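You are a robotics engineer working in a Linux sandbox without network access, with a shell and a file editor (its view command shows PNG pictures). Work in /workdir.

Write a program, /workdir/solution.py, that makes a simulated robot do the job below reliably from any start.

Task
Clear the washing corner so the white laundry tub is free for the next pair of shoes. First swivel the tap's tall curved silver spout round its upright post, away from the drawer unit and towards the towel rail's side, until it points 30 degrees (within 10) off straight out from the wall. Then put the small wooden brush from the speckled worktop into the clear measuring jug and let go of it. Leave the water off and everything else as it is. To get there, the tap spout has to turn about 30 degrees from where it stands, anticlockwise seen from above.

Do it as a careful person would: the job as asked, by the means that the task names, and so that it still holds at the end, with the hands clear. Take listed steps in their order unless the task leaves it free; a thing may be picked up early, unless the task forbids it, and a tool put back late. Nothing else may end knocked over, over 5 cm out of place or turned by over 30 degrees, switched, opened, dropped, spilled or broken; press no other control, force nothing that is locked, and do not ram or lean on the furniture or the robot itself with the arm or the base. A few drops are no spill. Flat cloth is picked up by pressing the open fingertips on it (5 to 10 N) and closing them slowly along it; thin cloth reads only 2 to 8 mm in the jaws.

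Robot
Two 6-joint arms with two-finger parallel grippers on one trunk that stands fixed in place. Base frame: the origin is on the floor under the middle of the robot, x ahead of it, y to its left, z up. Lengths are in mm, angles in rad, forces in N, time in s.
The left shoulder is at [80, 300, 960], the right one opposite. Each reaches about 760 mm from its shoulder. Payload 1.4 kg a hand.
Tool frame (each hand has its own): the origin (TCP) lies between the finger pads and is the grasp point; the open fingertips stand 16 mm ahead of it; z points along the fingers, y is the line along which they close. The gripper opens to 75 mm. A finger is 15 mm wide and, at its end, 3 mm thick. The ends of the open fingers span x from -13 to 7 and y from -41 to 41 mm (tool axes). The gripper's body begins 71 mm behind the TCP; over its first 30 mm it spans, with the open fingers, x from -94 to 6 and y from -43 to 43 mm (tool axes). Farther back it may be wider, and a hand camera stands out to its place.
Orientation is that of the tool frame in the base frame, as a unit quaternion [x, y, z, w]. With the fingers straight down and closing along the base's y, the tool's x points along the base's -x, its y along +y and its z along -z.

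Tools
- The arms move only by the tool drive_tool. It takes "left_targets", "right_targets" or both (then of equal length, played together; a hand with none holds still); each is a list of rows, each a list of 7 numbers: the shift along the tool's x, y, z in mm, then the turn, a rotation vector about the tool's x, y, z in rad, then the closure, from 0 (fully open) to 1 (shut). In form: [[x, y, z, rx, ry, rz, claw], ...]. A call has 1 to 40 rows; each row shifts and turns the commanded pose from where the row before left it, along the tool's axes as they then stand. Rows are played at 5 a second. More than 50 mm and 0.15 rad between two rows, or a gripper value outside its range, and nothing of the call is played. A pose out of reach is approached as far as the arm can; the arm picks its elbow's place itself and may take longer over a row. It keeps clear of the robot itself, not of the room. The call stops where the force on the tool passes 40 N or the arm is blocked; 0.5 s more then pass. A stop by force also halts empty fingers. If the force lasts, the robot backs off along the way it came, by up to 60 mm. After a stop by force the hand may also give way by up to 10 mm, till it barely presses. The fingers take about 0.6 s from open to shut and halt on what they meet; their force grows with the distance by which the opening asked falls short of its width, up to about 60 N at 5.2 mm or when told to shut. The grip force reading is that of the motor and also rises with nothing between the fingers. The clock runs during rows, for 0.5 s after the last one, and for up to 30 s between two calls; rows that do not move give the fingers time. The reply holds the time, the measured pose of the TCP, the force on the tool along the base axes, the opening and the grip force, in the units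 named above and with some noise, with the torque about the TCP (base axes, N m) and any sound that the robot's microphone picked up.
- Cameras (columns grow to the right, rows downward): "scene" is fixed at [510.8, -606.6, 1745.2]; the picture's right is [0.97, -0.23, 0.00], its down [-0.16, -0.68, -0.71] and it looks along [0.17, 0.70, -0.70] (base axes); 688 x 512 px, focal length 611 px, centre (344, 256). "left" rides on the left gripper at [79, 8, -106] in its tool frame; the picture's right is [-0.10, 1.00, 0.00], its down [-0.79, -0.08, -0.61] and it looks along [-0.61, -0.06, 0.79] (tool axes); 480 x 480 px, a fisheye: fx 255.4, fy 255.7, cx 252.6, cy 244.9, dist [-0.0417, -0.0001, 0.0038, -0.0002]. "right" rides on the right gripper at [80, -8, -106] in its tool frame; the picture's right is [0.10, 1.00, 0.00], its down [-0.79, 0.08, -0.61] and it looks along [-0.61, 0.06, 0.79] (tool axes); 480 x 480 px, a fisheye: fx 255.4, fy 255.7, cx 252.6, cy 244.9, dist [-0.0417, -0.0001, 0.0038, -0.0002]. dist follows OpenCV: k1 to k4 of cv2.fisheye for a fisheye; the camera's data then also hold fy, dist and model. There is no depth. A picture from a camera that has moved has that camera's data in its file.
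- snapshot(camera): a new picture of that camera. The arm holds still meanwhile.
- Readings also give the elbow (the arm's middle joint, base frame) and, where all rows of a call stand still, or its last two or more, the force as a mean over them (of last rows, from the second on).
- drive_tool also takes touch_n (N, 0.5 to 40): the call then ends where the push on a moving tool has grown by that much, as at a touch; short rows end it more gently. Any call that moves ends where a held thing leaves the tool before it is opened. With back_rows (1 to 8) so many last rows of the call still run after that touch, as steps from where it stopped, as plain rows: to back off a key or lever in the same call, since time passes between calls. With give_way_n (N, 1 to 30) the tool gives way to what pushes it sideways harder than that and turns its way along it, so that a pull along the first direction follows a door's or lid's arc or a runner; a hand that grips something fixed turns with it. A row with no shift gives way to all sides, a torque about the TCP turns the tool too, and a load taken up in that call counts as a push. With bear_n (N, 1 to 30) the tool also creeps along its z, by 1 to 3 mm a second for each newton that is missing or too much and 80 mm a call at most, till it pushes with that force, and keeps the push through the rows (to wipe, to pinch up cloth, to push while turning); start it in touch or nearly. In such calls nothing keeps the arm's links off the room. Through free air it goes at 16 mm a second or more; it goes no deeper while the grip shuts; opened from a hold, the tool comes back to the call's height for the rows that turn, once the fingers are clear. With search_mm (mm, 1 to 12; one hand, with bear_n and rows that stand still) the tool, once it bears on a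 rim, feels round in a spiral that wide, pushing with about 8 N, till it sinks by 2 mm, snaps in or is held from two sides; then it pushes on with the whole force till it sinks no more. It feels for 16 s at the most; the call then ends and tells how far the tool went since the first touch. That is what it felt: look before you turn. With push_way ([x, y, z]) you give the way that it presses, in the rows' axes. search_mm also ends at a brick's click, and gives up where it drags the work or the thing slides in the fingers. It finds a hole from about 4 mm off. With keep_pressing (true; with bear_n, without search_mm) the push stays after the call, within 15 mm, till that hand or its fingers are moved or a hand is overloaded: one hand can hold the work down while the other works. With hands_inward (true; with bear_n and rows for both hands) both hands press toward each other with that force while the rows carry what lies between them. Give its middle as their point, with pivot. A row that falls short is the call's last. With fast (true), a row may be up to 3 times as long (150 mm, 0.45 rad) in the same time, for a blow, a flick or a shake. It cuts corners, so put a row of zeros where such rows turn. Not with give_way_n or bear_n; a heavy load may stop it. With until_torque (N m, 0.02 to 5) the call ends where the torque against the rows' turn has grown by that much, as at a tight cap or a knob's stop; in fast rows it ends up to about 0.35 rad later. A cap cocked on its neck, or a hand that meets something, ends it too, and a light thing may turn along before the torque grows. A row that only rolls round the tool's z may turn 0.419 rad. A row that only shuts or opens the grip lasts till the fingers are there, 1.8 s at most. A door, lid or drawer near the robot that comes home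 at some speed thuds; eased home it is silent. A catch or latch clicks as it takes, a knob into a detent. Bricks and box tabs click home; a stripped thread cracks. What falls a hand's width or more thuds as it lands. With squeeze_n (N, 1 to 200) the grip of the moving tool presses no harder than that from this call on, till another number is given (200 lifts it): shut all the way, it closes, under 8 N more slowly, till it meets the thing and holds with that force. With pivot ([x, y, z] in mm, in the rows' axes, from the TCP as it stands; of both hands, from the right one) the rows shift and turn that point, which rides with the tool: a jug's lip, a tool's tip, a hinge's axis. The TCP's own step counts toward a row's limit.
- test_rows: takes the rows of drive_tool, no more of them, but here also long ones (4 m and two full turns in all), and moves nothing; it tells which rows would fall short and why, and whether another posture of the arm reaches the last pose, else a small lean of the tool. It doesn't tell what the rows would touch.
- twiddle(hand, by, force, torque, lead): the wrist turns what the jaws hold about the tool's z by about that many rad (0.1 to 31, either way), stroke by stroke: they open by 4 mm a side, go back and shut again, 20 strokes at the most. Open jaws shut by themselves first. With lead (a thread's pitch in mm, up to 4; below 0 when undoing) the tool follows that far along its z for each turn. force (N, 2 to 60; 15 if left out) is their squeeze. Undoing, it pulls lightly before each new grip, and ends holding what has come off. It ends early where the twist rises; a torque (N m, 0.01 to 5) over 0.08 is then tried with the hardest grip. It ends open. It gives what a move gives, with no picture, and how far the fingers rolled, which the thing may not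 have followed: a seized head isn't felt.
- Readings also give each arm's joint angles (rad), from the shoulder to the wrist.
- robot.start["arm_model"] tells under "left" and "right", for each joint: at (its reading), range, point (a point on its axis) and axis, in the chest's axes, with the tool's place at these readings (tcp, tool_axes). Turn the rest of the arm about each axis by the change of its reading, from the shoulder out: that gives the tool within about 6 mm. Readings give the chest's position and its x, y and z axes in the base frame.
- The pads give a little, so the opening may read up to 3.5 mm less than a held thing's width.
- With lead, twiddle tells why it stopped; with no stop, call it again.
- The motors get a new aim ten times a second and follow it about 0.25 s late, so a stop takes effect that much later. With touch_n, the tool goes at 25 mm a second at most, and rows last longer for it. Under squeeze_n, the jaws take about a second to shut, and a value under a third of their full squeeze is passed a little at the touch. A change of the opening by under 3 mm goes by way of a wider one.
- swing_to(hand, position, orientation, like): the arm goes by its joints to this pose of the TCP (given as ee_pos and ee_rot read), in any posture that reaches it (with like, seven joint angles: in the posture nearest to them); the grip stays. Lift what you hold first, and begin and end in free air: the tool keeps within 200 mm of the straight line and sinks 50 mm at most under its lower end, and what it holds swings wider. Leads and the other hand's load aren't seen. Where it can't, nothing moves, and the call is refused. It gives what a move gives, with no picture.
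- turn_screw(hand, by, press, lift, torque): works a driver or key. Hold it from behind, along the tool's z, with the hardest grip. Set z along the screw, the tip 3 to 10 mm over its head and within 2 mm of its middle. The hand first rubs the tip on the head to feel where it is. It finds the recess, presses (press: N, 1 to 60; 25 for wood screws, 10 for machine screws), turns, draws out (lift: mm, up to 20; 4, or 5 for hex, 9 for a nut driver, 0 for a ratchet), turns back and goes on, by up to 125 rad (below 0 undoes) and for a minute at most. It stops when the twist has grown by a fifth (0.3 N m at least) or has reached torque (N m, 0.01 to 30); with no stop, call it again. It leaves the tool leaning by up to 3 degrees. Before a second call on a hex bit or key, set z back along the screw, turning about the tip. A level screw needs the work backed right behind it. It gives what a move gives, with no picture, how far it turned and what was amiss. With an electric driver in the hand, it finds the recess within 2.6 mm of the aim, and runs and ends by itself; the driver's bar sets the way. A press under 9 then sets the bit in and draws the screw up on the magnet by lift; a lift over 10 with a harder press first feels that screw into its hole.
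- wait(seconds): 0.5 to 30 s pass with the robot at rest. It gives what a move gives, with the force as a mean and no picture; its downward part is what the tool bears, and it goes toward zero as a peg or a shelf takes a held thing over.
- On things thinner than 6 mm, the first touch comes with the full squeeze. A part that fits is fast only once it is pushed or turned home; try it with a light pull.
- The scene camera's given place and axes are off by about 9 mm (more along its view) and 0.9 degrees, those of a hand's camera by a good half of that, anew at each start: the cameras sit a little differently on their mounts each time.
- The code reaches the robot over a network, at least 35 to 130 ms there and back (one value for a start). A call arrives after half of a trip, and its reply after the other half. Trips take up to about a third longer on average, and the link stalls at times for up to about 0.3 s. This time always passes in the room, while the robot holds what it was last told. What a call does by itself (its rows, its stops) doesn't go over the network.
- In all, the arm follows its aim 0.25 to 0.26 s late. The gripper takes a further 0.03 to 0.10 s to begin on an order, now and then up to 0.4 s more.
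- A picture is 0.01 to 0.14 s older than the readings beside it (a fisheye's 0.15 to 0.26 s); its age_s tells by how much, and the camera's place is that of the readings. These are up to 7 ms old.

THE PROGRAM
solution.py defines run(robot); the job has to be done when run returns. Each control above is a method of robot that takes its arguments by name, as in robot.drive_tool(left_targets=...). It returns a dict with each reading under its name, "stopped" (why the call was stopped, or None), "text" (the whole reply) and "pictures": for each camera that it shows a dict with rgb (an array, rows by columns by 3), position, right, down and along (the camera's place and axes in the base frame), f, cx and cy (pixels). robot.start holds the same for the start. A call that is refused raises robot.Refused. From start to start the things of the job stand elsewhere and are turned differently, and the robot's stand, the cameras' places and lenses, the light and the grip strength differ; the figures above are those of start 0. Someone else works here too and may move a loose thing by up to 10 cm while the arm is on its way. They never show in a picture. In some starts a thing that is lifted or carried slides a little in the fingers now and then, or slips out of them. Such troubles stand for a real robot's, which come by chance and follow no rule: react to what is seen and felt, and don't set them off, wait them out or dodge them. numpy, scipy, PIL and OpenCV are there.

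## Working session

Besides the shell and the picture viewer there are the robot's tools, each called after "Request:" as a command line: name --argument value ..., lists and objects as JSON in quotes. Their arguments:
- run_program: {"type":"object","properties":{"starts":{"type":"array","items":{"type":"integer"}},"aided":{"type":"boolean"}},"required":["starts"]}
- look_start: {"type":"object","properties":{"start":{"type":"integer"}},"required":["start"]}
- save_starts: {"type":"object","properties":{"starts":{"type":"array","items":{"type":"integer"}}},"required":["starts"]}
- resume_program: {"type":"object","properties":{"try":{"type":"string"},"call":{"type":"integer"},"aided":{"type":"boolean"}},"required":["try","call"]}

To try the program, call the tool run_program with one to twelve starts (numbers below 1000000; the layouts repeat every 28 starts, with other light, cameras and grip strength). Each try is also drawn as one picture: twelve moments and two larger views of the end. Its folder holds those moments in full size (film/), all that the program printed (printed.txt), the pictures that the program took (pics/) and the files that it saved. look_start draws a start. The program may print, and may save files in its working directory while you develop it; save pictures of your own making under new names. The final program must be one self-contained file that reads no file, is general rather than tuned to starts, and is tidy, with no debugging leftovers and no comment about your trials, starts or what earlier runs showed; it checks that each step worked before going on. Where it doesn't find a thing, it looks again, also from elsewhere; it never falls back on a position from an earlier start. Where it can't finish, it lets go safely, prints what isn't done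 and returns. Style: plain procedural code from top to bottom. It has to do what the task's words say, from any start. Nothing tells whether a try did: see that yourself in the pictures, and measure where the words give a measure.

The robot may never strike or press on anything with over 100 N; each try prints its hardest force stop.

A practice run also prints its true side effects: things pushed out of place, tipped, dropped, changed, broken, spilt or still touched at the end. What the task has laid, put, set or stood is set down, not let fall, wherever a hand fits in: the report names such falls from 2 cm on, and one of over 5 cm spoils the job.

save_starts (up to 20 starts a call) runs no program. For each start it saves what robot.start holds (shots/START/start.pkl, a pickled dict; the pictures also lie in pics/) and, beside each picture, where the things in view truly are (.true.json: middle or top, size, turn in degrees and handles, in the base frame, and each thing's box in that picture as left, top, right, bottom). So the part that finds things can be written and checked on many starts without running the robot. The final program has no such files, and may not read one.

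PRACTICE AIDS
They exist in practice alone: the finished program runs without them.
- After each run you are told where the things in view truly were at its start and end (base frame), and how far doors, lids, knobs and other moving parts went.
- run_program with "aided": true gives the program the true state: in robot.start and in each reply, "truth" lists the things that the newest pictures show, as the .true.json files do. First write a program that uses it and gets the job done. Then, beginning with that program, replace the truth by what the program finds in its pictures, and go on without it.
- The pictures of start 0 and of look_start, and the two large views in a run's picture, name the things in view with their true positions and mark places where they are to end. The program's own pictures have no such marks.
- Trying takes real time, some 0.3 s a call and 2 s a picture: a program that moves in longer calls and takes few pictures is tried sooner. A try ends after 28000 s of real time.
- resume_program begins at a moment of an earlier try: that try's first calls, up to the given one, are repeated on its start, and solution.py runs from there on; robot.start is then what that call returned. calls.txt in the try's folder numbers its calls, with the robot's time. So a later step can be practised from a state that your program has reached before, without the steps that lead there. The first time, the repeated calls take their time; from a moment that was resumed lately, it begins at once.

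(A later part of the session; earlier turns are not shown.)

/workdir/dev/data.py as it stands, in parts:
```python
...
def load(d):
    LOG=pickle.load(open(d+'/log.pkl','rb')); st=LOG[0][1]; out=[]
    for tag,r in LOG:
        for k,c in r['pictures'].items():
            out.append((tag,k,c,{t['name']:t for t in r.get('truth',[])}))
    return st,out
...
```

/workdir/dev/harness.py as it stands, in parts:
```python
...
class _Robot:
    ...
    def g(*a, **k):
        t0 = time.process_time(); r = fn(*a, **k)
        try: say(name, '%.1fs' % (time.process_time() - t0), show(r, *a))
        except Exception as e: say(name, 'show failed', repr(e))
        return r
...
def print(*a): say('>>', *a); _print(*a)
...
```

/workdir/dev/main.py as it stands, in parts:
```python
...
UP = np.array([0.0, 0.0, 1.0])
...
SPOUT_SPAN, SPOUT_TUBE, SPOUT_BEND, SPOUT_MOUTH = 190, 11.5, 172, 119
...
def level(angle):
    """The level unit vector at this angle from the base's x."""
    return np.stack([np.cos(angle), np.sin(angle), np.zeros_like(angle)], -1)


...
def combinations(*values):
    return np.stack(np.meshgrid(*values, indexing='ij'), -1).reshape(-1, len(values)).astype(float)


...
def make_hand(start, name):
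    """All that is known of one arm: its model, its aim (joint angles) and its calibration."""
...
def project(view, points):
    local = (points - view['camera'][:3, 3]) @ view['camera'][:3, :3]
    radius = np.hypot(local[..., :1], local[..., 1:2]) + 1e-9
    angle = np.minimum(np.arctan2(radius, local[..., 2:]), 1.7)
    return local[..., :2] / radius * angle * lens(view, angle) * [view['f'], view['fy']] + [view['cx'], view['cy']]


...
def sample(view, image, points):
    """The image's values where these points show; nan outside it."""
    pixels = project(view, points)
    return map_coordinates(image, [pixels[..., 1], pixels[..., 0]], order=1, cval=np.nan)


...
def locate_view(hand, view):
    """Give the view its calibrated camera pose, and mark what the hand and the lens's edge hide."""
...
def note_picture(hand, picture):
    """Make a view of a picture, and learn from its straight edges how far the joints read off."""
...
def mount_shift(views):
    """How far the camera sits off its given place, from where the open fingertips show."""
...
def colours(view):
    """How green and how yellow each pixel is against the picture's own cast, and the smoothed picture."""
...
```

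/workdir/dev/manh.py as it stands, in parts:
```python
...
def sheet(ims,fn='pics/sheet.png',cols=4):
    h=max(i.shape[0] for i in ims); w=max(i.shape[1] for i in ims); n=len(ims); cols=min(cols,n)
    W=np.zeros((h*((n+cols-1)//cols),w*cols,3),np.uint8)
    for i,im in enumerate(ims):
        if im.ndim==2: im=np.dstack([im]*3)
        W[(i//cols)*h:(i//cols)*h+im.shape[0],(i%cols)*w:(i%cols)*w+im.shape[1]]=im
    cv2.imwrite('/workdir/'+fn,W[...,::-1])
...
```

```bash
def _fmt(*a): return ' '.join(str(x) for x in a)
def _spout(r, *a):
    t = _T('tap spout')
    return None if r is None else _fmt(r * [1, 1, 1, 57.3], 'err', t and (r - np.r_[t['pivot'], np.radians(t['now'])]) * [1, 1, 1, 57.3])
def _brush(r, *a):
    t = _T('suede brush')
    if r is None: return None
    y = np.degrees(bearing(r[:3, 0]))
    return _fmt(r[:3, 3], '%.0f' % y, 'up %.1f' % r[2, 2], 'err', t and (r[:3, 3] - t['centre'], round((y - t['yaw'] + 90) % 180 - 90, 1)))
def _jug(r, views, near, reach):
    t = _T('measuring jug'); return _fmt(len(views), reach, r[0], '%.1f' % r[1], 'err', t and r[0] - _axis(t))
def _tool(f): return _fmt(f[:3, 3], 'z', np.round(f[:3, 2] * 100), 'x', np.round(f[:3, 0] * 100))
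def _grip(r, hand, view):
    g = hand['grip']; t = _T('suede brush')
    if g is None: return r
    a = g[:3, 0] * np.sign(g[0, 0])
    return _fmt(g[:3, 3], 't %.0f' % np.degrees(np.arctan2(a[2], a[0])), 'world err', t and (view['tool'] @ g)[:3, 3] - t['centre'], 'offs', np.degrees(hand['offsets']))
_wrap('find_spout', _spout); _wrap('find_lying_brush', _brush); _wrap('find_jug', _jug); _wrap('check_grip', _grip)
_wrap('mount_shift', lambda r, *a: r); _wrap('brush_middle', lambda r, *a: r)
_wrap('find_handle', lambda r, *a: _fmt('%.0f' % np.degrees(r), _T('measuring jug') and _T('measuring jug')['yaw'] % 360))
_wrap('map_worktop', lambda r, v, room, top: _fmt(room['front'], room['side'], '%.1f' % top))
_wrap('plan_pinch', lambda r, *a: _fmt(r[0] is not None and _tool(r[0]), r[1]))
_wrap('plan_set_down', lambda r, *a: r is not None and _tool(r))
_wrap('plan_lowering', lambda r, hand, room: r is not None and _fmt(_tool(r[1]), 'from', r[0][2, 3].round(), 'fall', (place(r[1] @ hand['grip'], BRUSH)[:, 2].min() - room['jug'][2] - 4).round()))
_print = print
def print(*a): say('>>', *a); _print(*a)
_run = run
def run(robot):
    try: _run(_Robot(robot))
    except Exception: say(traceback.format_exc()); _print(traceback.format_exc()[-900:])
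    pickle.dump(LOG, open('log.pkl', 'wb')); open('out.txt', 'w').write('\n'.join(OUT) + '\n')
E
echo 'cd /workdir; cat dev/main.py dev/harness.py > solution.py' > dev/build.sh; sh dev/build.sh; cd dev; python3 -c "
import pickle,time,numpy as np
from main import *
st=pickle.load(open('../shots/0/start.pkl','rb')); t=time.time(); h=make_hand(st,'left'); print(np.degrees(h['offsets']),time.time()-t)
t=time.time(); q=leaned_to_reach(h,shifted(tool_pose(h),150*UP)); print(q,tool_poses(h,q),time.time()-t)
"
```

```text
[ 0.2130463   0.01416086  0.01416086  0.18062326  0.92574823 -2.72192101] 0.22728872299194336
[ 0.00346119  0.32348131  1.2110164   1.46352758  1.57790956 -0.00459169] [[[-9.88603229e-01  5.54974556e-02  1.39941730e-01  3.97400000e+02]
  [ 5.91790573e-02  9.97998667e-01  2.22822777e-02  3.00200000e+02]
  [-1.38425050e-01  3.03099513e-02 -9.89908992e-01  1.03490000e+03]
  [ 0.00000000e+00  0.00000000e+00  0.00000000e+00  1.00000000e+00]]] 0.017460107803344727
```

Request:
run_program --starts '[0]' --aided true

```text
start 0: the program ran to its end; ended at 157 s after 96 calls; force stops 0; side effects: none; picture: runs/008_start0/film.png
truly, at the start (base frame, mm): tap spout middle [917.0, -300.0, 1130.0], turned to 0.0 degrees (shut 0.0, open 60.0); suede brush middle [520.0, 70.0, 885.0], turned -180.0 degrees; measuring jug middle [677.0, 159.0, 942.0], turned -77.0 degrees; kettle switch middle [623.0, 369.0, 908.0], turned to 0.0 degrees (shut 0.0, open 14.0); kettle base middle [679.0, 466.0, 881.0], turned -60.0 degrees; top drawer middle [692.0, 310.0, 744.0], slid to 0.0 (shut 0.0, open 445.0); kettle middle [695.0, 438.0, 984.0], turned -60.0 degrees; kettle lid middle [681.0, 463.0, 1085.0], turned to -0.0 degrees (shut 0.0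, open 82.0); second drawer middle [692.0, 310.0, 609.0], slid to 0.0 (shut 0.0, open 445.0)
truly, at the end (base frame, mm): tap spout middle [927.0, -338.0, 1130.0], turned to 29.3 degrees (shut 0.0, open 60.0); suede brush middle [659.0, 193.0, 923.0], turned 96.0 degrees; measuring jug middle [677.0, 159.0, 942.0], turned -77.0 degrees; kettle switch middle [623.0, 369.0, 908.0], turned to 0.0 degrees (shut 0.0, open 14.0); kettle lid middle [681.0, 463.0, 1085.0], turned to -0.0 degrees (shut 0.0, open 82.0); kettle middle [695.0, 438.0, 984.0], turned -60.0 degrees; kettle base middle [679.0, 466.0, 881.0], turned -60.0 degrees; top drawer middle [692.0, 310.0, 744.0], slid to 0.0 (shut 0.0, open 445.0)
truly, parts that move: tap spout turns from 0 (shut) to 60 (open) degrees: 0 at the start, 0 to 29.3 on the way, 29.3 at the end; kettle switch turns from 0 (shut) to 14 (open) degrees: 0 at the start, 0 to 0 on the way, 0 at the end; top drawer slides from 0 (shut) to 445 (open) mm: 0 at the start, 0 to 0 on the way, 0 at the end; kettle lid turns from 0 (shut) to 82 (open) degrees: -0 at the start, -0 to -0 on the way, -0 at the end; second drawer slides from 0 (shut) to 445 (open) mm: 0 at the start, 0 to 0 on the way, 0 at the end; hot tap turns from 0 (shut) to 85 (open) degrees: 0 at the start, 0 to 0 on the way, 0 at the end; cold tap turns from 0 (shut) to 85 (open) degrees: -0 at the start, -0 to -0 on the way, -0 at the end
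The spout stands at -1 degrees.
The spout stands at 29 degrees.
The brush and the jug are not both to be seen.
Not done: the brush is not in the jug.
```

```bash
cd /workdir
cut -c1-200 runs/008_start0/out.txt | grep -v snapshot
```

```text
      TRUTH suede brush [520.0, 70.0, 885.0] -180.0 0 None
      TRUTH measuring jug [677.0, 159.0, 942.0] -77.0 0 None
   #1 2.2 r 6 [ 397. -302. 1029.] F [-0.  0. -2.] o 75.0 
   #2 4.0 l 6 [ 398.  300. 1030.] F [-1. -0. -2.] o 75.0 
   #3 7.1 r 13 [ 600. -181. 1099.] F [ 2. -0.  2.] o 75.0 
   #5 9.9 r 10 [ 598. -450. 1088.] F [-4.  2. -1.] o 75.0 
mount_shift 0.0s [ 2.  -3.2  2.8]
find_spout 0.7s [ 998.  -301.   931.9   -0.6] err [  3.   -1.  -18.1  -0.6]
>> The spout stands at -1 degrees.
   #7 12.9 r 8 [ 734. -299. 1054.] F [-5.  1.  1.] o 75.0 
find_spout 0.2s [ 995.  -301.   931.9    0. ] err [  0.   -1.  -18.1   0. ]
   #9 15.4 r 8 [ 798. -300. 1081.] F [-7. -1.  0.] o 75.0 
   #10 17.2 r 6 [ 798. -324. 1080.] F [-1.  1.  0.] o 75.0 
   #11 19.2 r 7 [ 799. -353. 1081.] F [-0.  0.  0.] o 75.0 
      TRUTH tap spout [918.0, -310.0, 1130.0] None None 7.0
   #12 21.6 r 9 [ 809. -390. 1082.] F [-15.   3.   0.] o 75.0 
      TRUTH tap spout [921.0, -325.0, 1130.0] None None 18.6
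   #13 23.1 r 5 [ 816. -409. 1082.] F [-7.  2. -0.] o 75.0 
      TRUTH tap spout [924.0, -333.0, 1130.0] None None 24.7
   #14 24.5 r 4 [ 823. -421. 1065.] F [ 5.  2. -2.] o 75.0 
      TRUTH tap spout [927.0, -337.0, 1130.0] None None 28.7
   #15 25.5 r 2 [ 822. -422. 1071.] F [-3.  2. -0.] o 75.0 
      TRUTH tap spout [927.0, -338.0, 1130.0] None None 29.2
   #16 27.1 r 5 [ 814. -403. 1059.] F [-13.   1.  -2.] o 75.0 
      TRUTH tap spout [927.0, -338.0, 1130.0] None None 29.3
   #17 29.0 r 7 [ 751. -394. 1037.] F [ 7. -1. -1.] o 75.0 
   #18 31.4 r 9 [ 603. -180. 1085.] F [ 0. -0. -2.] o 75.0 
   #20 34.1 r 10 [ 596. -451. 1094.] F [-3.  2. -0.] o 75.0 
find_spout 0.6s [ 996.  -300.   923.9   28.8] err [  1.    0.  -26.1  -0.5]
>> The spout stands at 29 degrees.
   #22 36.7 l 6 [ 460.  202. 1120.] F [-5.  2. -5.] o 75.0 
   #24 38.7 l 6 [ 479.   41. 1120.] F [ 1. -1.  1.] o 75.0 
   #26 41.6 l 11 [ 474.  341. 1116.] F [8. 2. 6.] o 75.0 
mount_shift 0.0s [ 0.3  7.3 -4.2]
brush_middle 0.1s [519.7  68.  880.8]
find_lying_brush 0.2s [522.4  69.7 886.5] -0 up 1.0 err (array([ 2.4, -0.3,  1.5]), np.float64(-0.4))
find_jug 0.4s 3 250 [676.  170.9 872.3] 14.3 err [ 2.2 -2.1  2.3]
find_jug 0.0s 1 0 [674.  170.9 874.3] 16.2 err [ 0.2 -2.1  4.3]
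find_jug 0.0s 1 0 [674.  170.9 872.3] 16.3 err [ 0.2 -2.1  2.3]
find_jug 0.0s 1 0 [679.  172.9 870.3] 12.2 err [ 5.2 -0.1  0.3]
find_handle 0.0s 276 283.0
map_worktop 0.0s 468 17 869.3
   #28 45.7 r 12 [ 640. -186. 1139.] F [ 3. -0.  3.] o 75.0 
find_jug 0.1s 1 24 [679.  177.9 868.3] 16.4 err [ 5.2  4.9 -1.7]
find_lying_brush 0.2s [522.4  69.7 886.5] -0 up 1.0 err (array([ 2.4, -0.3,  1.5]), np.float64(-0.4))
   #30 48.0 l 4 [ 473.  340. 1117.] F [4. 0. 3.] o 60.0 
plan_pinch 0.9s [514.9  69.7 888.5] z [ 24.  -0. -97.] x [-97.   1. -24.] False
   #31 53.0 l 18 [517.  69. 946.] F [11. -5.  4.] o 60.0 
find_lying_brush 0.1s [517.9  70.5 887.6] 0 up 1.0 err (array([-2.1,  0.5,  2.6]), np.float64(0.0))
find_jug 0.1s 1 130 [682.  189.9 866.3] 16.8 err [ 8.2 16.9 -3.7]
plan_pinch 0.8s [510.4  70.5 890.5] z [ 24.   0. -97.] x [-97.  -0. -24.] False
   #34 56.4 l 7 [509.  72. 918.] F [ 0. -1.  1.] o 60.0 
find_lying_brush 0.1s [517.8  69.5 892.1] -0 up 1.0 err (array([-2.2, -0.5,  7.1]), np.float64(-0.2))
   #36 57.9 l 3 [509.  71. 897.] F [-1.  0.  0.] o 60.0 
   #37 58.9 l 2 [510.  70. 897.] F [-7.  4. -2.] o 60.0 
   #38 59.8 l 2 [512.  69. 897.] F [-6.  4. -0.] o 60.0 
   #39 62.4 l 4 [512.  69. 897.] F [-1. -0.  1.] o 32.9 
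      TRUTH suede brush [520.0, 71.0, 886.0] -180.0 0 None
   #40 63.9 l 5 [513.  69. 930.] F [-5.  3. -1.] o 32.9 
      TRUTH suede brush [520.0, 71.0, 919.0] -180.0 0 None
check_grip 0.0s [-5.1  0.4  6. ] t -15 world err [-1.4 -0.7  6.2] offs [-0.2  0.1  0.1  0.7  1.4 -3. ]
plan_set_down 3.1s [530.6 123.4 892.7] z [  4. -25. -97.] x [-15.  96. -26.]
   #42 72.9 l 25 [530. 124. 915.] F [ 3. -1.  1.] o 32.9 
      TRUTH suede brush [531.0, 114.0, 904.0] 99.0 0 None
   #43 74.1 l 3 [529. 124. 896.] F [ 6. -2.  2.] o 32.9 
      TRUTH suede brush [531.0, 115.0, 886.0] 99.0 0 None
   #44 75.0 l 2 [529. 124. 896.] F [ 3. -2.  2.] o 32.9 
   #45 76.0 l 2 [529. 124. 896.] F [ 2. -1.  3.] o 32.9 
   #46 77.6 l 4 [533. 123. 896.] F [-0. -1.  0.] o 59.8 
      TRUTH suede brush [531.0, 115.0, 885.0] 99.0 0 None
   #47 80.2 l 10 [ 534.  122. 1105.] F [ 5. -1.  4.] o 59.8 
   #48 83.2 l 12 [ 463.  198. 1116.] F [2. 0. 0.] o 59.8 
   #50 85.2 l 6 [ 479.   42. 1119.] F [ 3. -3.  3.] o 59.8 
   #52 88.1 l 11 [ 473.  340. 1116.] F [5. 1. 4.] o 59.8 
brush_middle 0.1s [534.8 115.8 877.9]
find_jug 0.4s 3 250 [675.  174.9 871.3] 13.9 err [1.2 1.9 1.3]
find_jug 0.0s 1 0 [675.  174.9 872.3] 16.6 err [1.2 1.9 2.3]
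find_jug 0.0s 1 0 [672.  173.9 869.3] 15.8 err [-1.8  0.9 -0.7]
find_jug 0.0s 1 0 [683.  170.9 867.3] 11.1 err [ 9.2 -2.1 -2.7]
find_handle 0.0s 280 283.0
map_worktop 0.0s 470 -29 869.3
   #54 90.1 r 3 [ 641. -232. 1129.] F [-4.  0. -2.] o 75.0 
find_jug 0.1s 1 24 [683.  191.9 867.3] 15.4 err [ 9.2 18.9 -2.7]
find_lying_brush 0.3s [532.2 115.3 886.6] 98 up 1.0 err (array([1.2, 0.3, 1.6]), np.float64(-1.1))
   #56 92.0 l 4 [ 473.  340. 1116.] F [4. 0. 4.] o 59.8 
plan_pinch 0.1s [527.1 151.8 886.7] z [  5. -37. -93.] x [ 13. -92.  37.] True
   #57 98.7 l 30 [530. 152. 949.] F [ 1. -0.  2.] o 59.8 
find_lying_brush 0.1s [531.2 115.6 892. ] -81 up 1.0 err (array([0.2, 0.6, 7. ]), np.float64(0.1))
find_jug 0.1s 1 130 [683.  189.9 866.3] 15.8 err [ 9.2 16.9 -3.7]
plan_pinch 0.1s [525.4 151.9 893.3] z [  6. -37. -93.] x [ 15. -92.  37.] True
   #60 101.3 l 7 [524. 152. 906.] F [2. 1. 0.] o 59.8 
find_lying_brush 0.1s [531.1 116.  890.2] -81 up 1.0 err (array([0.1, 1. , 5.2]), np.float64(0.2))
   #62 102.5 l 2 [526. 152. 905.] F [ 7. -0.  1.] o 59.8 
   #63 103.7 l 3 [525. 152. 893.] F [1. 0. 2.] o 59.8 
   #64 104.7 l 2 [526. 153. 893.] F [ 0. -0.  1.] o 59.8 
   #65 107.2 l 4 [526. 152. 891.] F [2. 0. 1.] o 32.7 
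      TRUTH suede brush [531.0, 114.0, 886.0] 100.0 0 None
   #66 108.8 l 5 [525. 153. 911.] F [-0. -0. -3.] o 32.7 
      TRUTH suede brush [529.0, 114.0, 905.0] 100.0 2 None
check_grip 0.1s [35.1 -0.1 15.1] t 26 world err [1.  1.  4.5] offs [ 0.1  0.1  0.1  0.6  1.5 -2.6]
   #68 117.7 l 40 [ 540.  189. 1114.] F [2. 1. 0.] o 32.7 
      TRUTH suede brush [526.0, 181.0, 1077.0] 30.0 68 None
   #69 119.6 l 7 [ 549.  202. 1123.] F [ 5. -0.  3.] o 32.7 
      TRUTH suede brush [538.0, 203.0, 1083.0] -7.0 73 None
check_grip 0.1s [35.8 -0.1 16.8] t 28 world err [0.5 0.2 1.1] offs [ 0.2  0.1  0.1  0.7  1.5 -2.6]
find_jug 0.1s 1 130 [673.  173.9 875.3] 13.2 err [-0.8  0.9  5.3]
find_jug 0.1s 1 24 [684.  192.9 865.3] 15.6 err [10.2 19.9 -4.7]
plan_lowering 0.6s [ 671.   174.3 1016.2] z [ 88. -18. -44.] x [-43.   9. -90.] from 1131.0 fall 48.0
   #72 123.5 l 11 [ 672.  176. 1126.] F [3. 0. 1.] o 32.7 
      TRUTH suede brush [670.0, 175.0, 1084.0] -1.0 86 None
check_grip 0.1s [35.9 -0.4 18.7] t 29 world err [ 2.1 -0.   1.2] offs [ 0.2  0.1  0.1  0.7  1.5 -2.6]
find_jug 0.1s 1 130 [682.  190.9 866.3] 16.2 err [ 8.2 17.9 -3.7]
   #75 124.9 l 2 [ 672.  174. 1107.] F [ 7. -2.  4.] o 32.7 
      TRUTH suede brush [669.0, 174.0, 1065.0] -4.0 84 None
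   #76 126.9 l 7 [ 670.  174. 1075.] F [ 8. -0.  2.] o 32.7 
      TRUTH suede brush [667.0, 174.0, 1033.0] -3.0 85 None
   #77 129.0 l 7 [ 671.  174. 1030.] F [ 6. -1.  2.] o 32.7 
      TRUTH suede brush [669.0, 173.0, 988.0] -3.0 85 None
   #78 130.2 l 3 [ 671.  174. 1017.] F [ 4. -1.  1.] o 32.7 
      TRUTH suede brush [669.0, 173.0, 974.0] -3.0 85 None
   #79 131.7 l 4 [ 671.  174. 1017.] F [ 2. -1. -1.] o 47.6 
      TRUTH suede brush [659.0, 193.0, 923.0] 96.0 108 None
   #80 wait {'seconds': 1}
   #81 135.3 l 7 [ 672.  175. 1106.] F [-4.  0. -1.] o 47.6 
   #82 136.7 l 4 [ 672.  175. 1110.] F [ 4. -0.  3.] o 47.6 
   #83 139.1 l 9 [ 463.  203. 1115.] F [ 1. -1. -0.] o 47.6 
   #85 141.0 l 6 [ 479.   43. 1120.] F [-4.  3. -5.] o 47.6 
   #87 144.0 l 11 [ 473.  342. 1113.] F [-0.  0. -2.] o 47.6 
brush_middle 0.1s None
   #89 145.9 l 5 [ 442.  261. 1116.] F [ 5. -0.  4.] o 47.6 
   #91 148.0 l 7 [ 528.  101. 1121.] F [-4.  2. -3.] o 47.6 
   #93 149.8 l 5 [ 411.  140. 1114.] F [ 0.  2. -2.] o 47.6 
brush_middle 0.1s None
>> The brush and the jug are not both to be seen.
>> Not done: the brush is not in the jug.
   #95 154.7 r 20 [ 400. -302. 1030.] F [ 3. -0.  2.] o 75.0 
   #96 156.7 l 7 [ 401.  304. 1042.] F [ 0. -1.  1.] o 47.6 
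```

View /workdir/runs/008_start0/film.png

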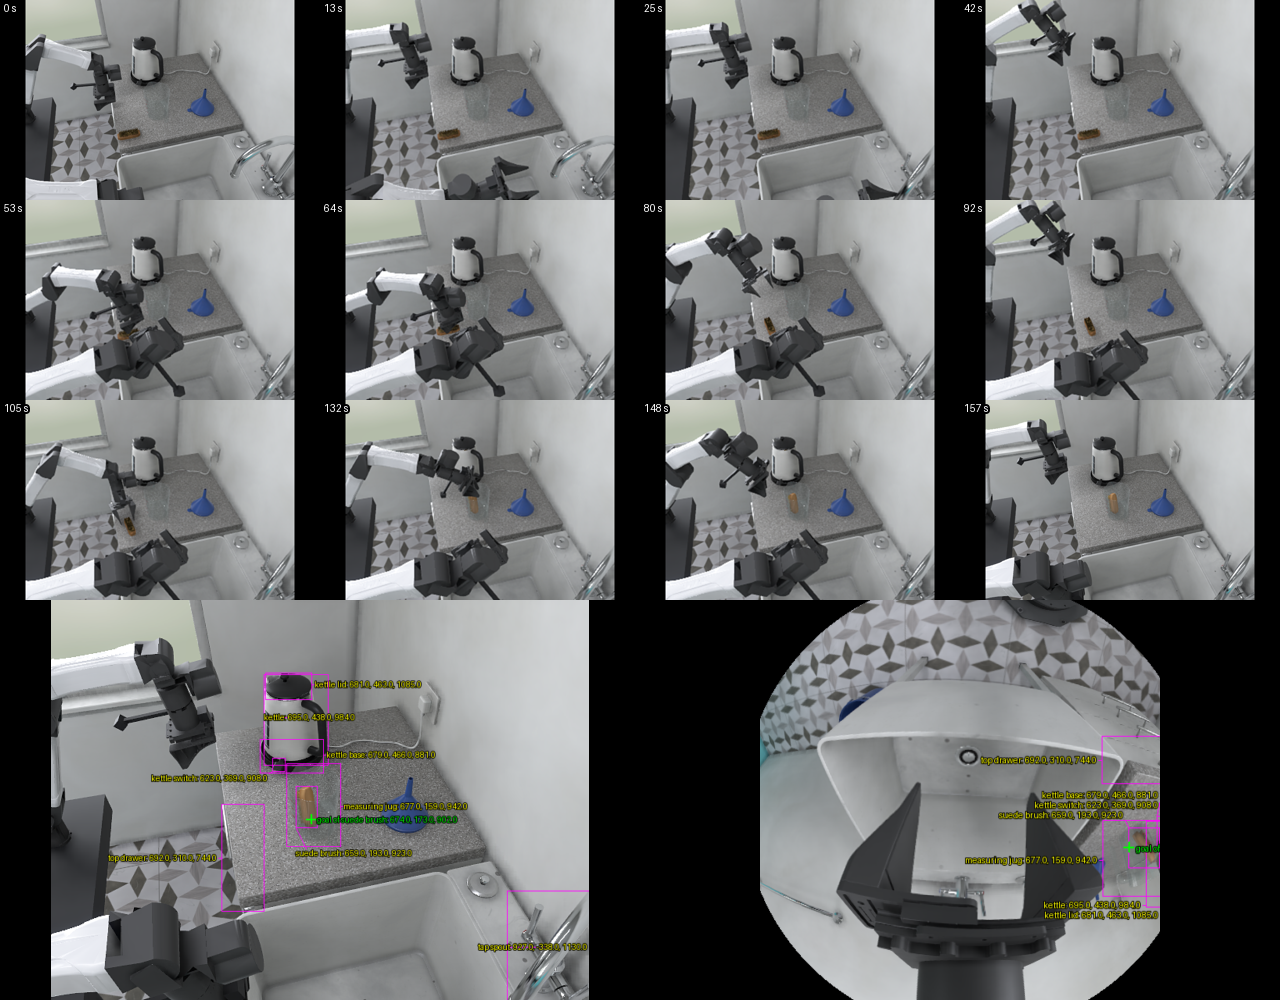

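```bash
cd /workdir; cat > dev/rep.py <<'E'
import sys,pickle,time; sys.path.insert(0,'/workdir/dev')
import numpy as np, cv2
from manh import sheet
import main as M
from main import *
np.set_printoptions(precision=1,suppress=True,linewidth=200)
def views_of(d,calib=True):
    """all hand views of a run, calibrated in order: {call number: view}"""
    L=pickle.load(open(d+'/log.pkl','rb')); st=L[0][2]; H={n:make_hand(st,n) for n in('left','right')}; V={}; T={}; first={'left':[],'right':[]}
    for i,(n,k,r) in enumerate(L):
        for t in r.get('truth',[]) or []: T[t['name']]=t
        if n=='drive_tool':
            for nm,h in H.items():
                h['reply']=r; h['aim']=np.array(r[nm+'_joint angles'])[[0,1,3,4,5,6]]
        if n=='snapshot':
            h=H[k['camera']]; v=V[i]=note_picture(h,r['pictures'][k['camera']]); v['truth']=dict(T); v['hand']=k['camera']
            f=first[k['camera']]; f.append(v)
            if len(f)==(3 if k['camera']=='left' else 2):
                h['mount shift']=mount_shift(f)
                for u in f: locate_view(h,u)
    return V,H,L
def dots(im,v,P,col=(255,0,0),r=1):
    for u in project(v,np.asarray(P,float).reshape(-1,3)): cv2.circle(im,(int(round(u[0])),int(round(u[1]))),r,col,-1)
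def spout_pts(s):
    bend=np.linspace(0,np.pi,16); out=np.r_[np.zeros(9),95-95*np.cos(bend),np.full(5,190)]
    up=np.r_[np.linspace(10,SPOUT_BEND,10)[:-1],SPOUT_BEND+95*np.sin(bend),np.linspace(SPOUT_BEND,SPOUT_MOUTH,6)[1:]]
    return s[:3]-out[:,None]*level(s[3])+up[:,None]*UP
E
cat > dev/t9.py <<'E'
from rep import *
V,H,L=views_of('runs/008_start0'); ims=[]
print([ (np.degrees(w),np.degrees(np.sqrt(np.diag(np.linalg.inv(W))))) for a,w,W in H['right']['sightings'][:7]], np.degrees(H['right']['offsets']))
for i in (4,6,8,21):
    v=V[i]; im=v['rgb'].copy(); dots(im,v,spout_pts(np.array([995,-301,932,0.5 if i>10 else 0]))); ims.append(im)
for i in (84,86,88):
    v=V[i]; ims.append(v['rgb']); g,y,rgb,pl=colours(v); u=project(v,np.array([659,193,923.])).astype(int); print(i,g[u[1],u[0]],y[u[1],u[0]],rgb[u[1],u[0]])
ims.append(V[73]['rgb'])
sheet(ims)
E
rm -f pics/sheet.png; python3 dev/t9.py
```

```text
[(array([-0.6, -2.4, -1.7]), array([0.5, 0.5, 0.5])), (array([ 2.4, -2.4, -1. ]), array([0.5, 0.6, 0.6])), (array([ 1.9, -1.3, -1.1]), array([0.5, 0.6, 0.7])), (array([ 2.3, -1.5,  0.4]), array([0.5, 0.6, 0.7])), (array([ 2.6, -2.9, -1.5]), array([0.5, 0.6, 0.6])), (array([ 2. , -1.1, -1.2]), array([0.5, 0.6, 0.6])), (array([-0.3, -0.3, -1.2]), array([0.6, 0.5, 0.5]))] [ 0.7 -0.1 -0.1 -1.5  1.5  2.4]
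84 -0.07373428 0.17984581 [121.  117.1 102.8]
86 -0.21494961 0.26465797 [120.8 101.6  87.9]
88 -0.041226387 0.115811825 [92.8 92.8 85.4]
```

View /workdir/pics/sheet.png

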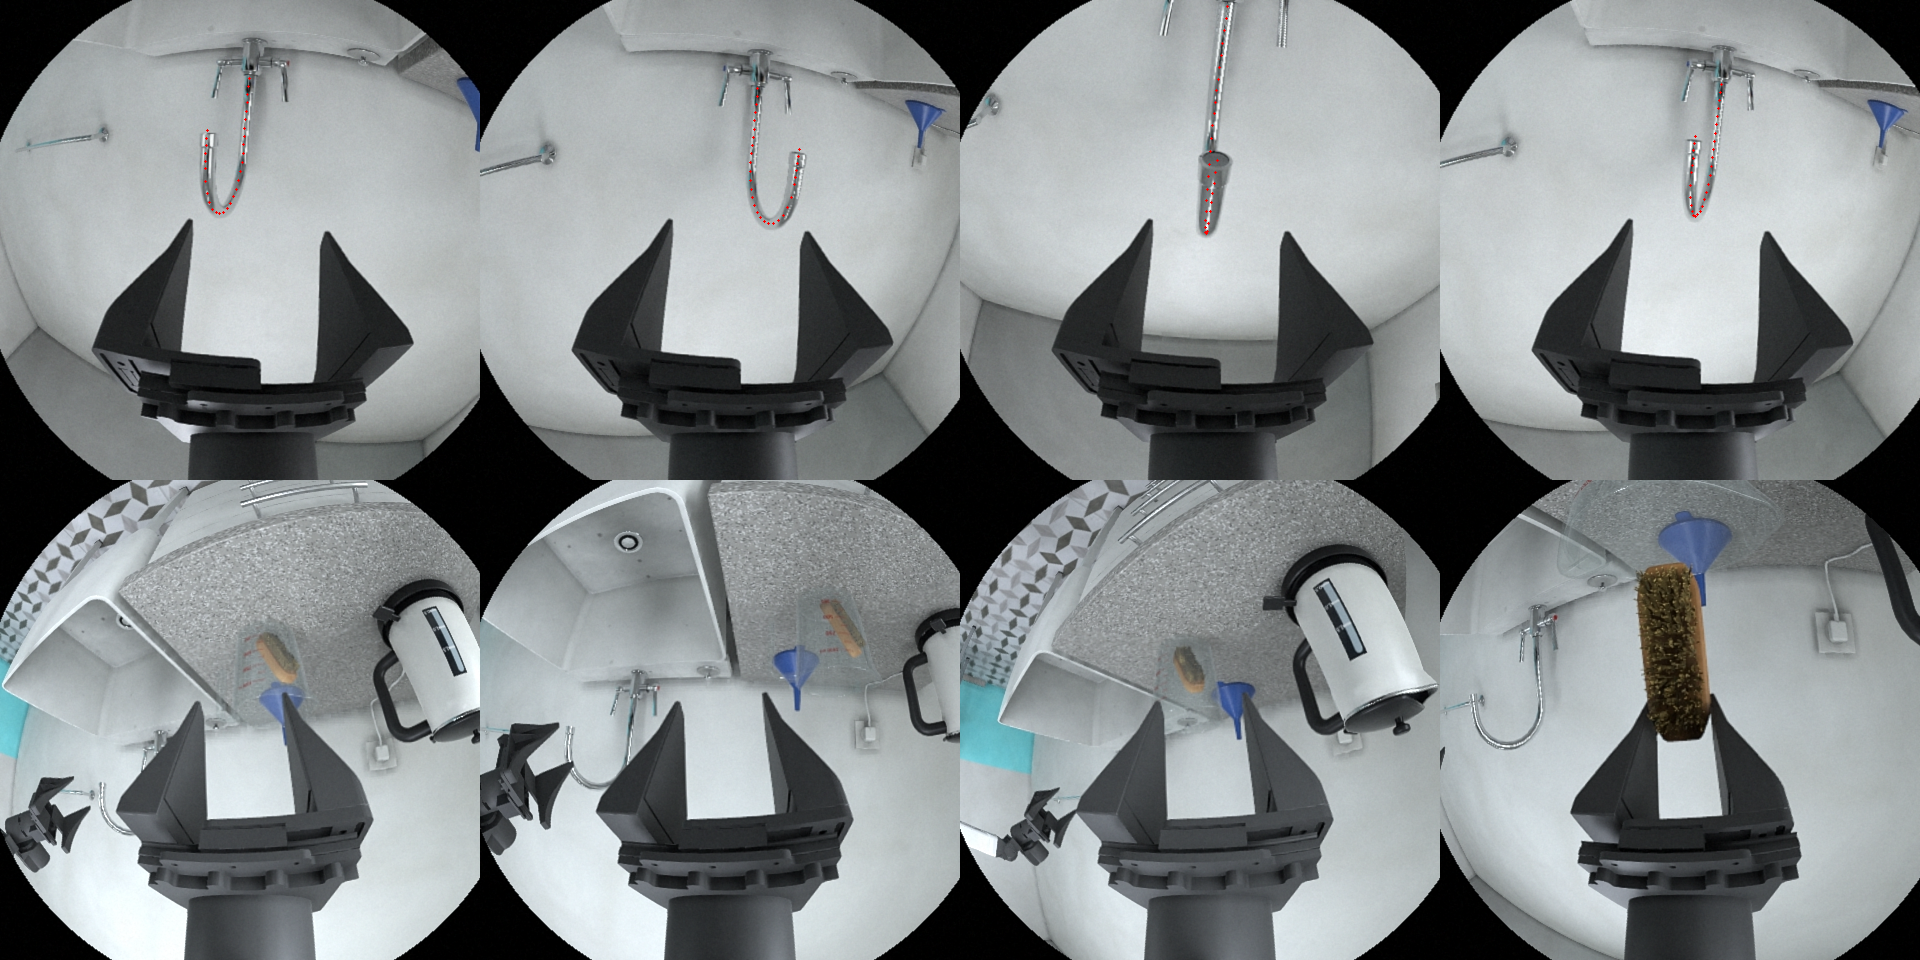

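```bash
cd /workdir; cat > dev/t9.py <<'E'
from rep import *
V,H,L=views_of('runs/008_start0'); ims=[]
for i in (84,86,88,27):
    v=V[i]; g,y,rgb,pl=colours(v); w=cv2.blur(np.where(rgb.min(2)>25,y-g,0),(5,5)); print(i,np.sort(w.ravel())[[-1,-30,-100,-300,-1000,-3000]]*100)
    ims.append(np.clip(w*600,0,255).astype(np.uint8))
for i in (23,49):
    view=V[i]; xs, ys = np.arange(400, 900, 2), np.arange(-200, 560, 2)
    cells = combinations(xs, ys, [870]).reshape(len(xs), len(ys), 3)
    shade = np.nan_to_num(sample(view, np.log(view['rgb'].mean(2) + 10), cells)).astype(np.float32)
    shade = cv2.GaussianBlur(shade, (0, 0), 0.8); speckle = np.log(np.abs(cv2.Sobel(shade, -1, 1, 1)) + 0.003)
    print(np.median(speckle[35:90,60:140:2],0)*10)
    ims.append(np.clip(np.exp(shade),0,255).astype(np.uint8))
for i in (25,51):
    view=V[i]
    shade = np.nan_to_num(sample(view, np.log(view['rgb'].mean(2) + 10), cells)).astype(np.float32)
    shade = cv2.GaussianBlur(shade, (0, 0), 0.8); speckle = np.log(np.abs(cv2.Sobel(shade, -1, 1, 1)) + 0.003)
    print(np.median(speckle[50:130,60:140:2],0)*10)
    ims.append(np.clip(np.exp(shade),0,255).astype(np.uint8))
sheet(ims)
E
rm -f pics/sheet.png; python3 dev/t9.py
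```

```text
84 [57.8 53.4 48.8 44.6 21.3  4.9]
86 [65.7 56.4 52.6 48.1 23.3  4.3]
88 [55.2 52.  45.2 34.1  8.5  4.3]
27 [89.8 88.  86.4 81.  41.5  4.6]
[-47.3 -48.1 -48.6 -49.7 -48.7 -49.6 -48.4 -45.5 -49.  -47.3 -47.1 -43.9 -46.1 -36.  -41.6 -37.3 -43.4 -41.4 -45.2 -42.7 -44.1 -40.  -36.9 -34.4 -34.6 -33.2 -34.  -32.4 -29.4 -29.  -32.3 -26.5 -29.7
 -29.2 -30.1 -31.2 -30.2 -27.5 -34.5 -34. ]
[-50.5 -48.  -49.  -49.8 -45.9 -49.  -47.  -47.5 -48.6 -45.9 -47.1 -45.5 -42.8 -44.4 -39.9 -38.9 -34.6 -39.6 -37.9 -38.7 -39.2 -41.3 -40.9 -34.6 -35.3 -31.6 -32.3 -32.6 -35.6 -34.6 -35.  -30.7 -32.
 -34.3 -33.2 -30.8 -30.7 -30.  -33.3 -34.3]
[-48.6 -49.4 -46.6 -47.9 -48.8 -49.3 -49.  -50.2 -48.2 -47.9 -47.5 -46.6 -47.1 -42.3 -46.9 -41.1 -41.8 -45.9 -46.9 -46.6 -44.9 -42.7 -34.5 -31.7 -34.  -34.6 -33.2 -36.  -34.4 -35.2 -30.9 -32.1 -33.7
 -30.1 -28.  -29.9 -27.  -26.1 -28.8 -29.6]
[-47.8 -47.3 -46.5 -46.3 -45.6 -47.2 -47.  -50.4 -47.6 -48.8 -47.4 -47.1 -46.6 -44.8 -41.1 -45.8 -41.6 -41.  -48.3 -47.2 -47.2 -45.9 -37.4 -37.2 -32.5 -32.6 -32.1 -32.1 -35.7 -34.5 -33.6 -32.6 -30.9
 -32.2 -32.5 -33.4 -31.7 -30.9 -30.9 -31.3]
```

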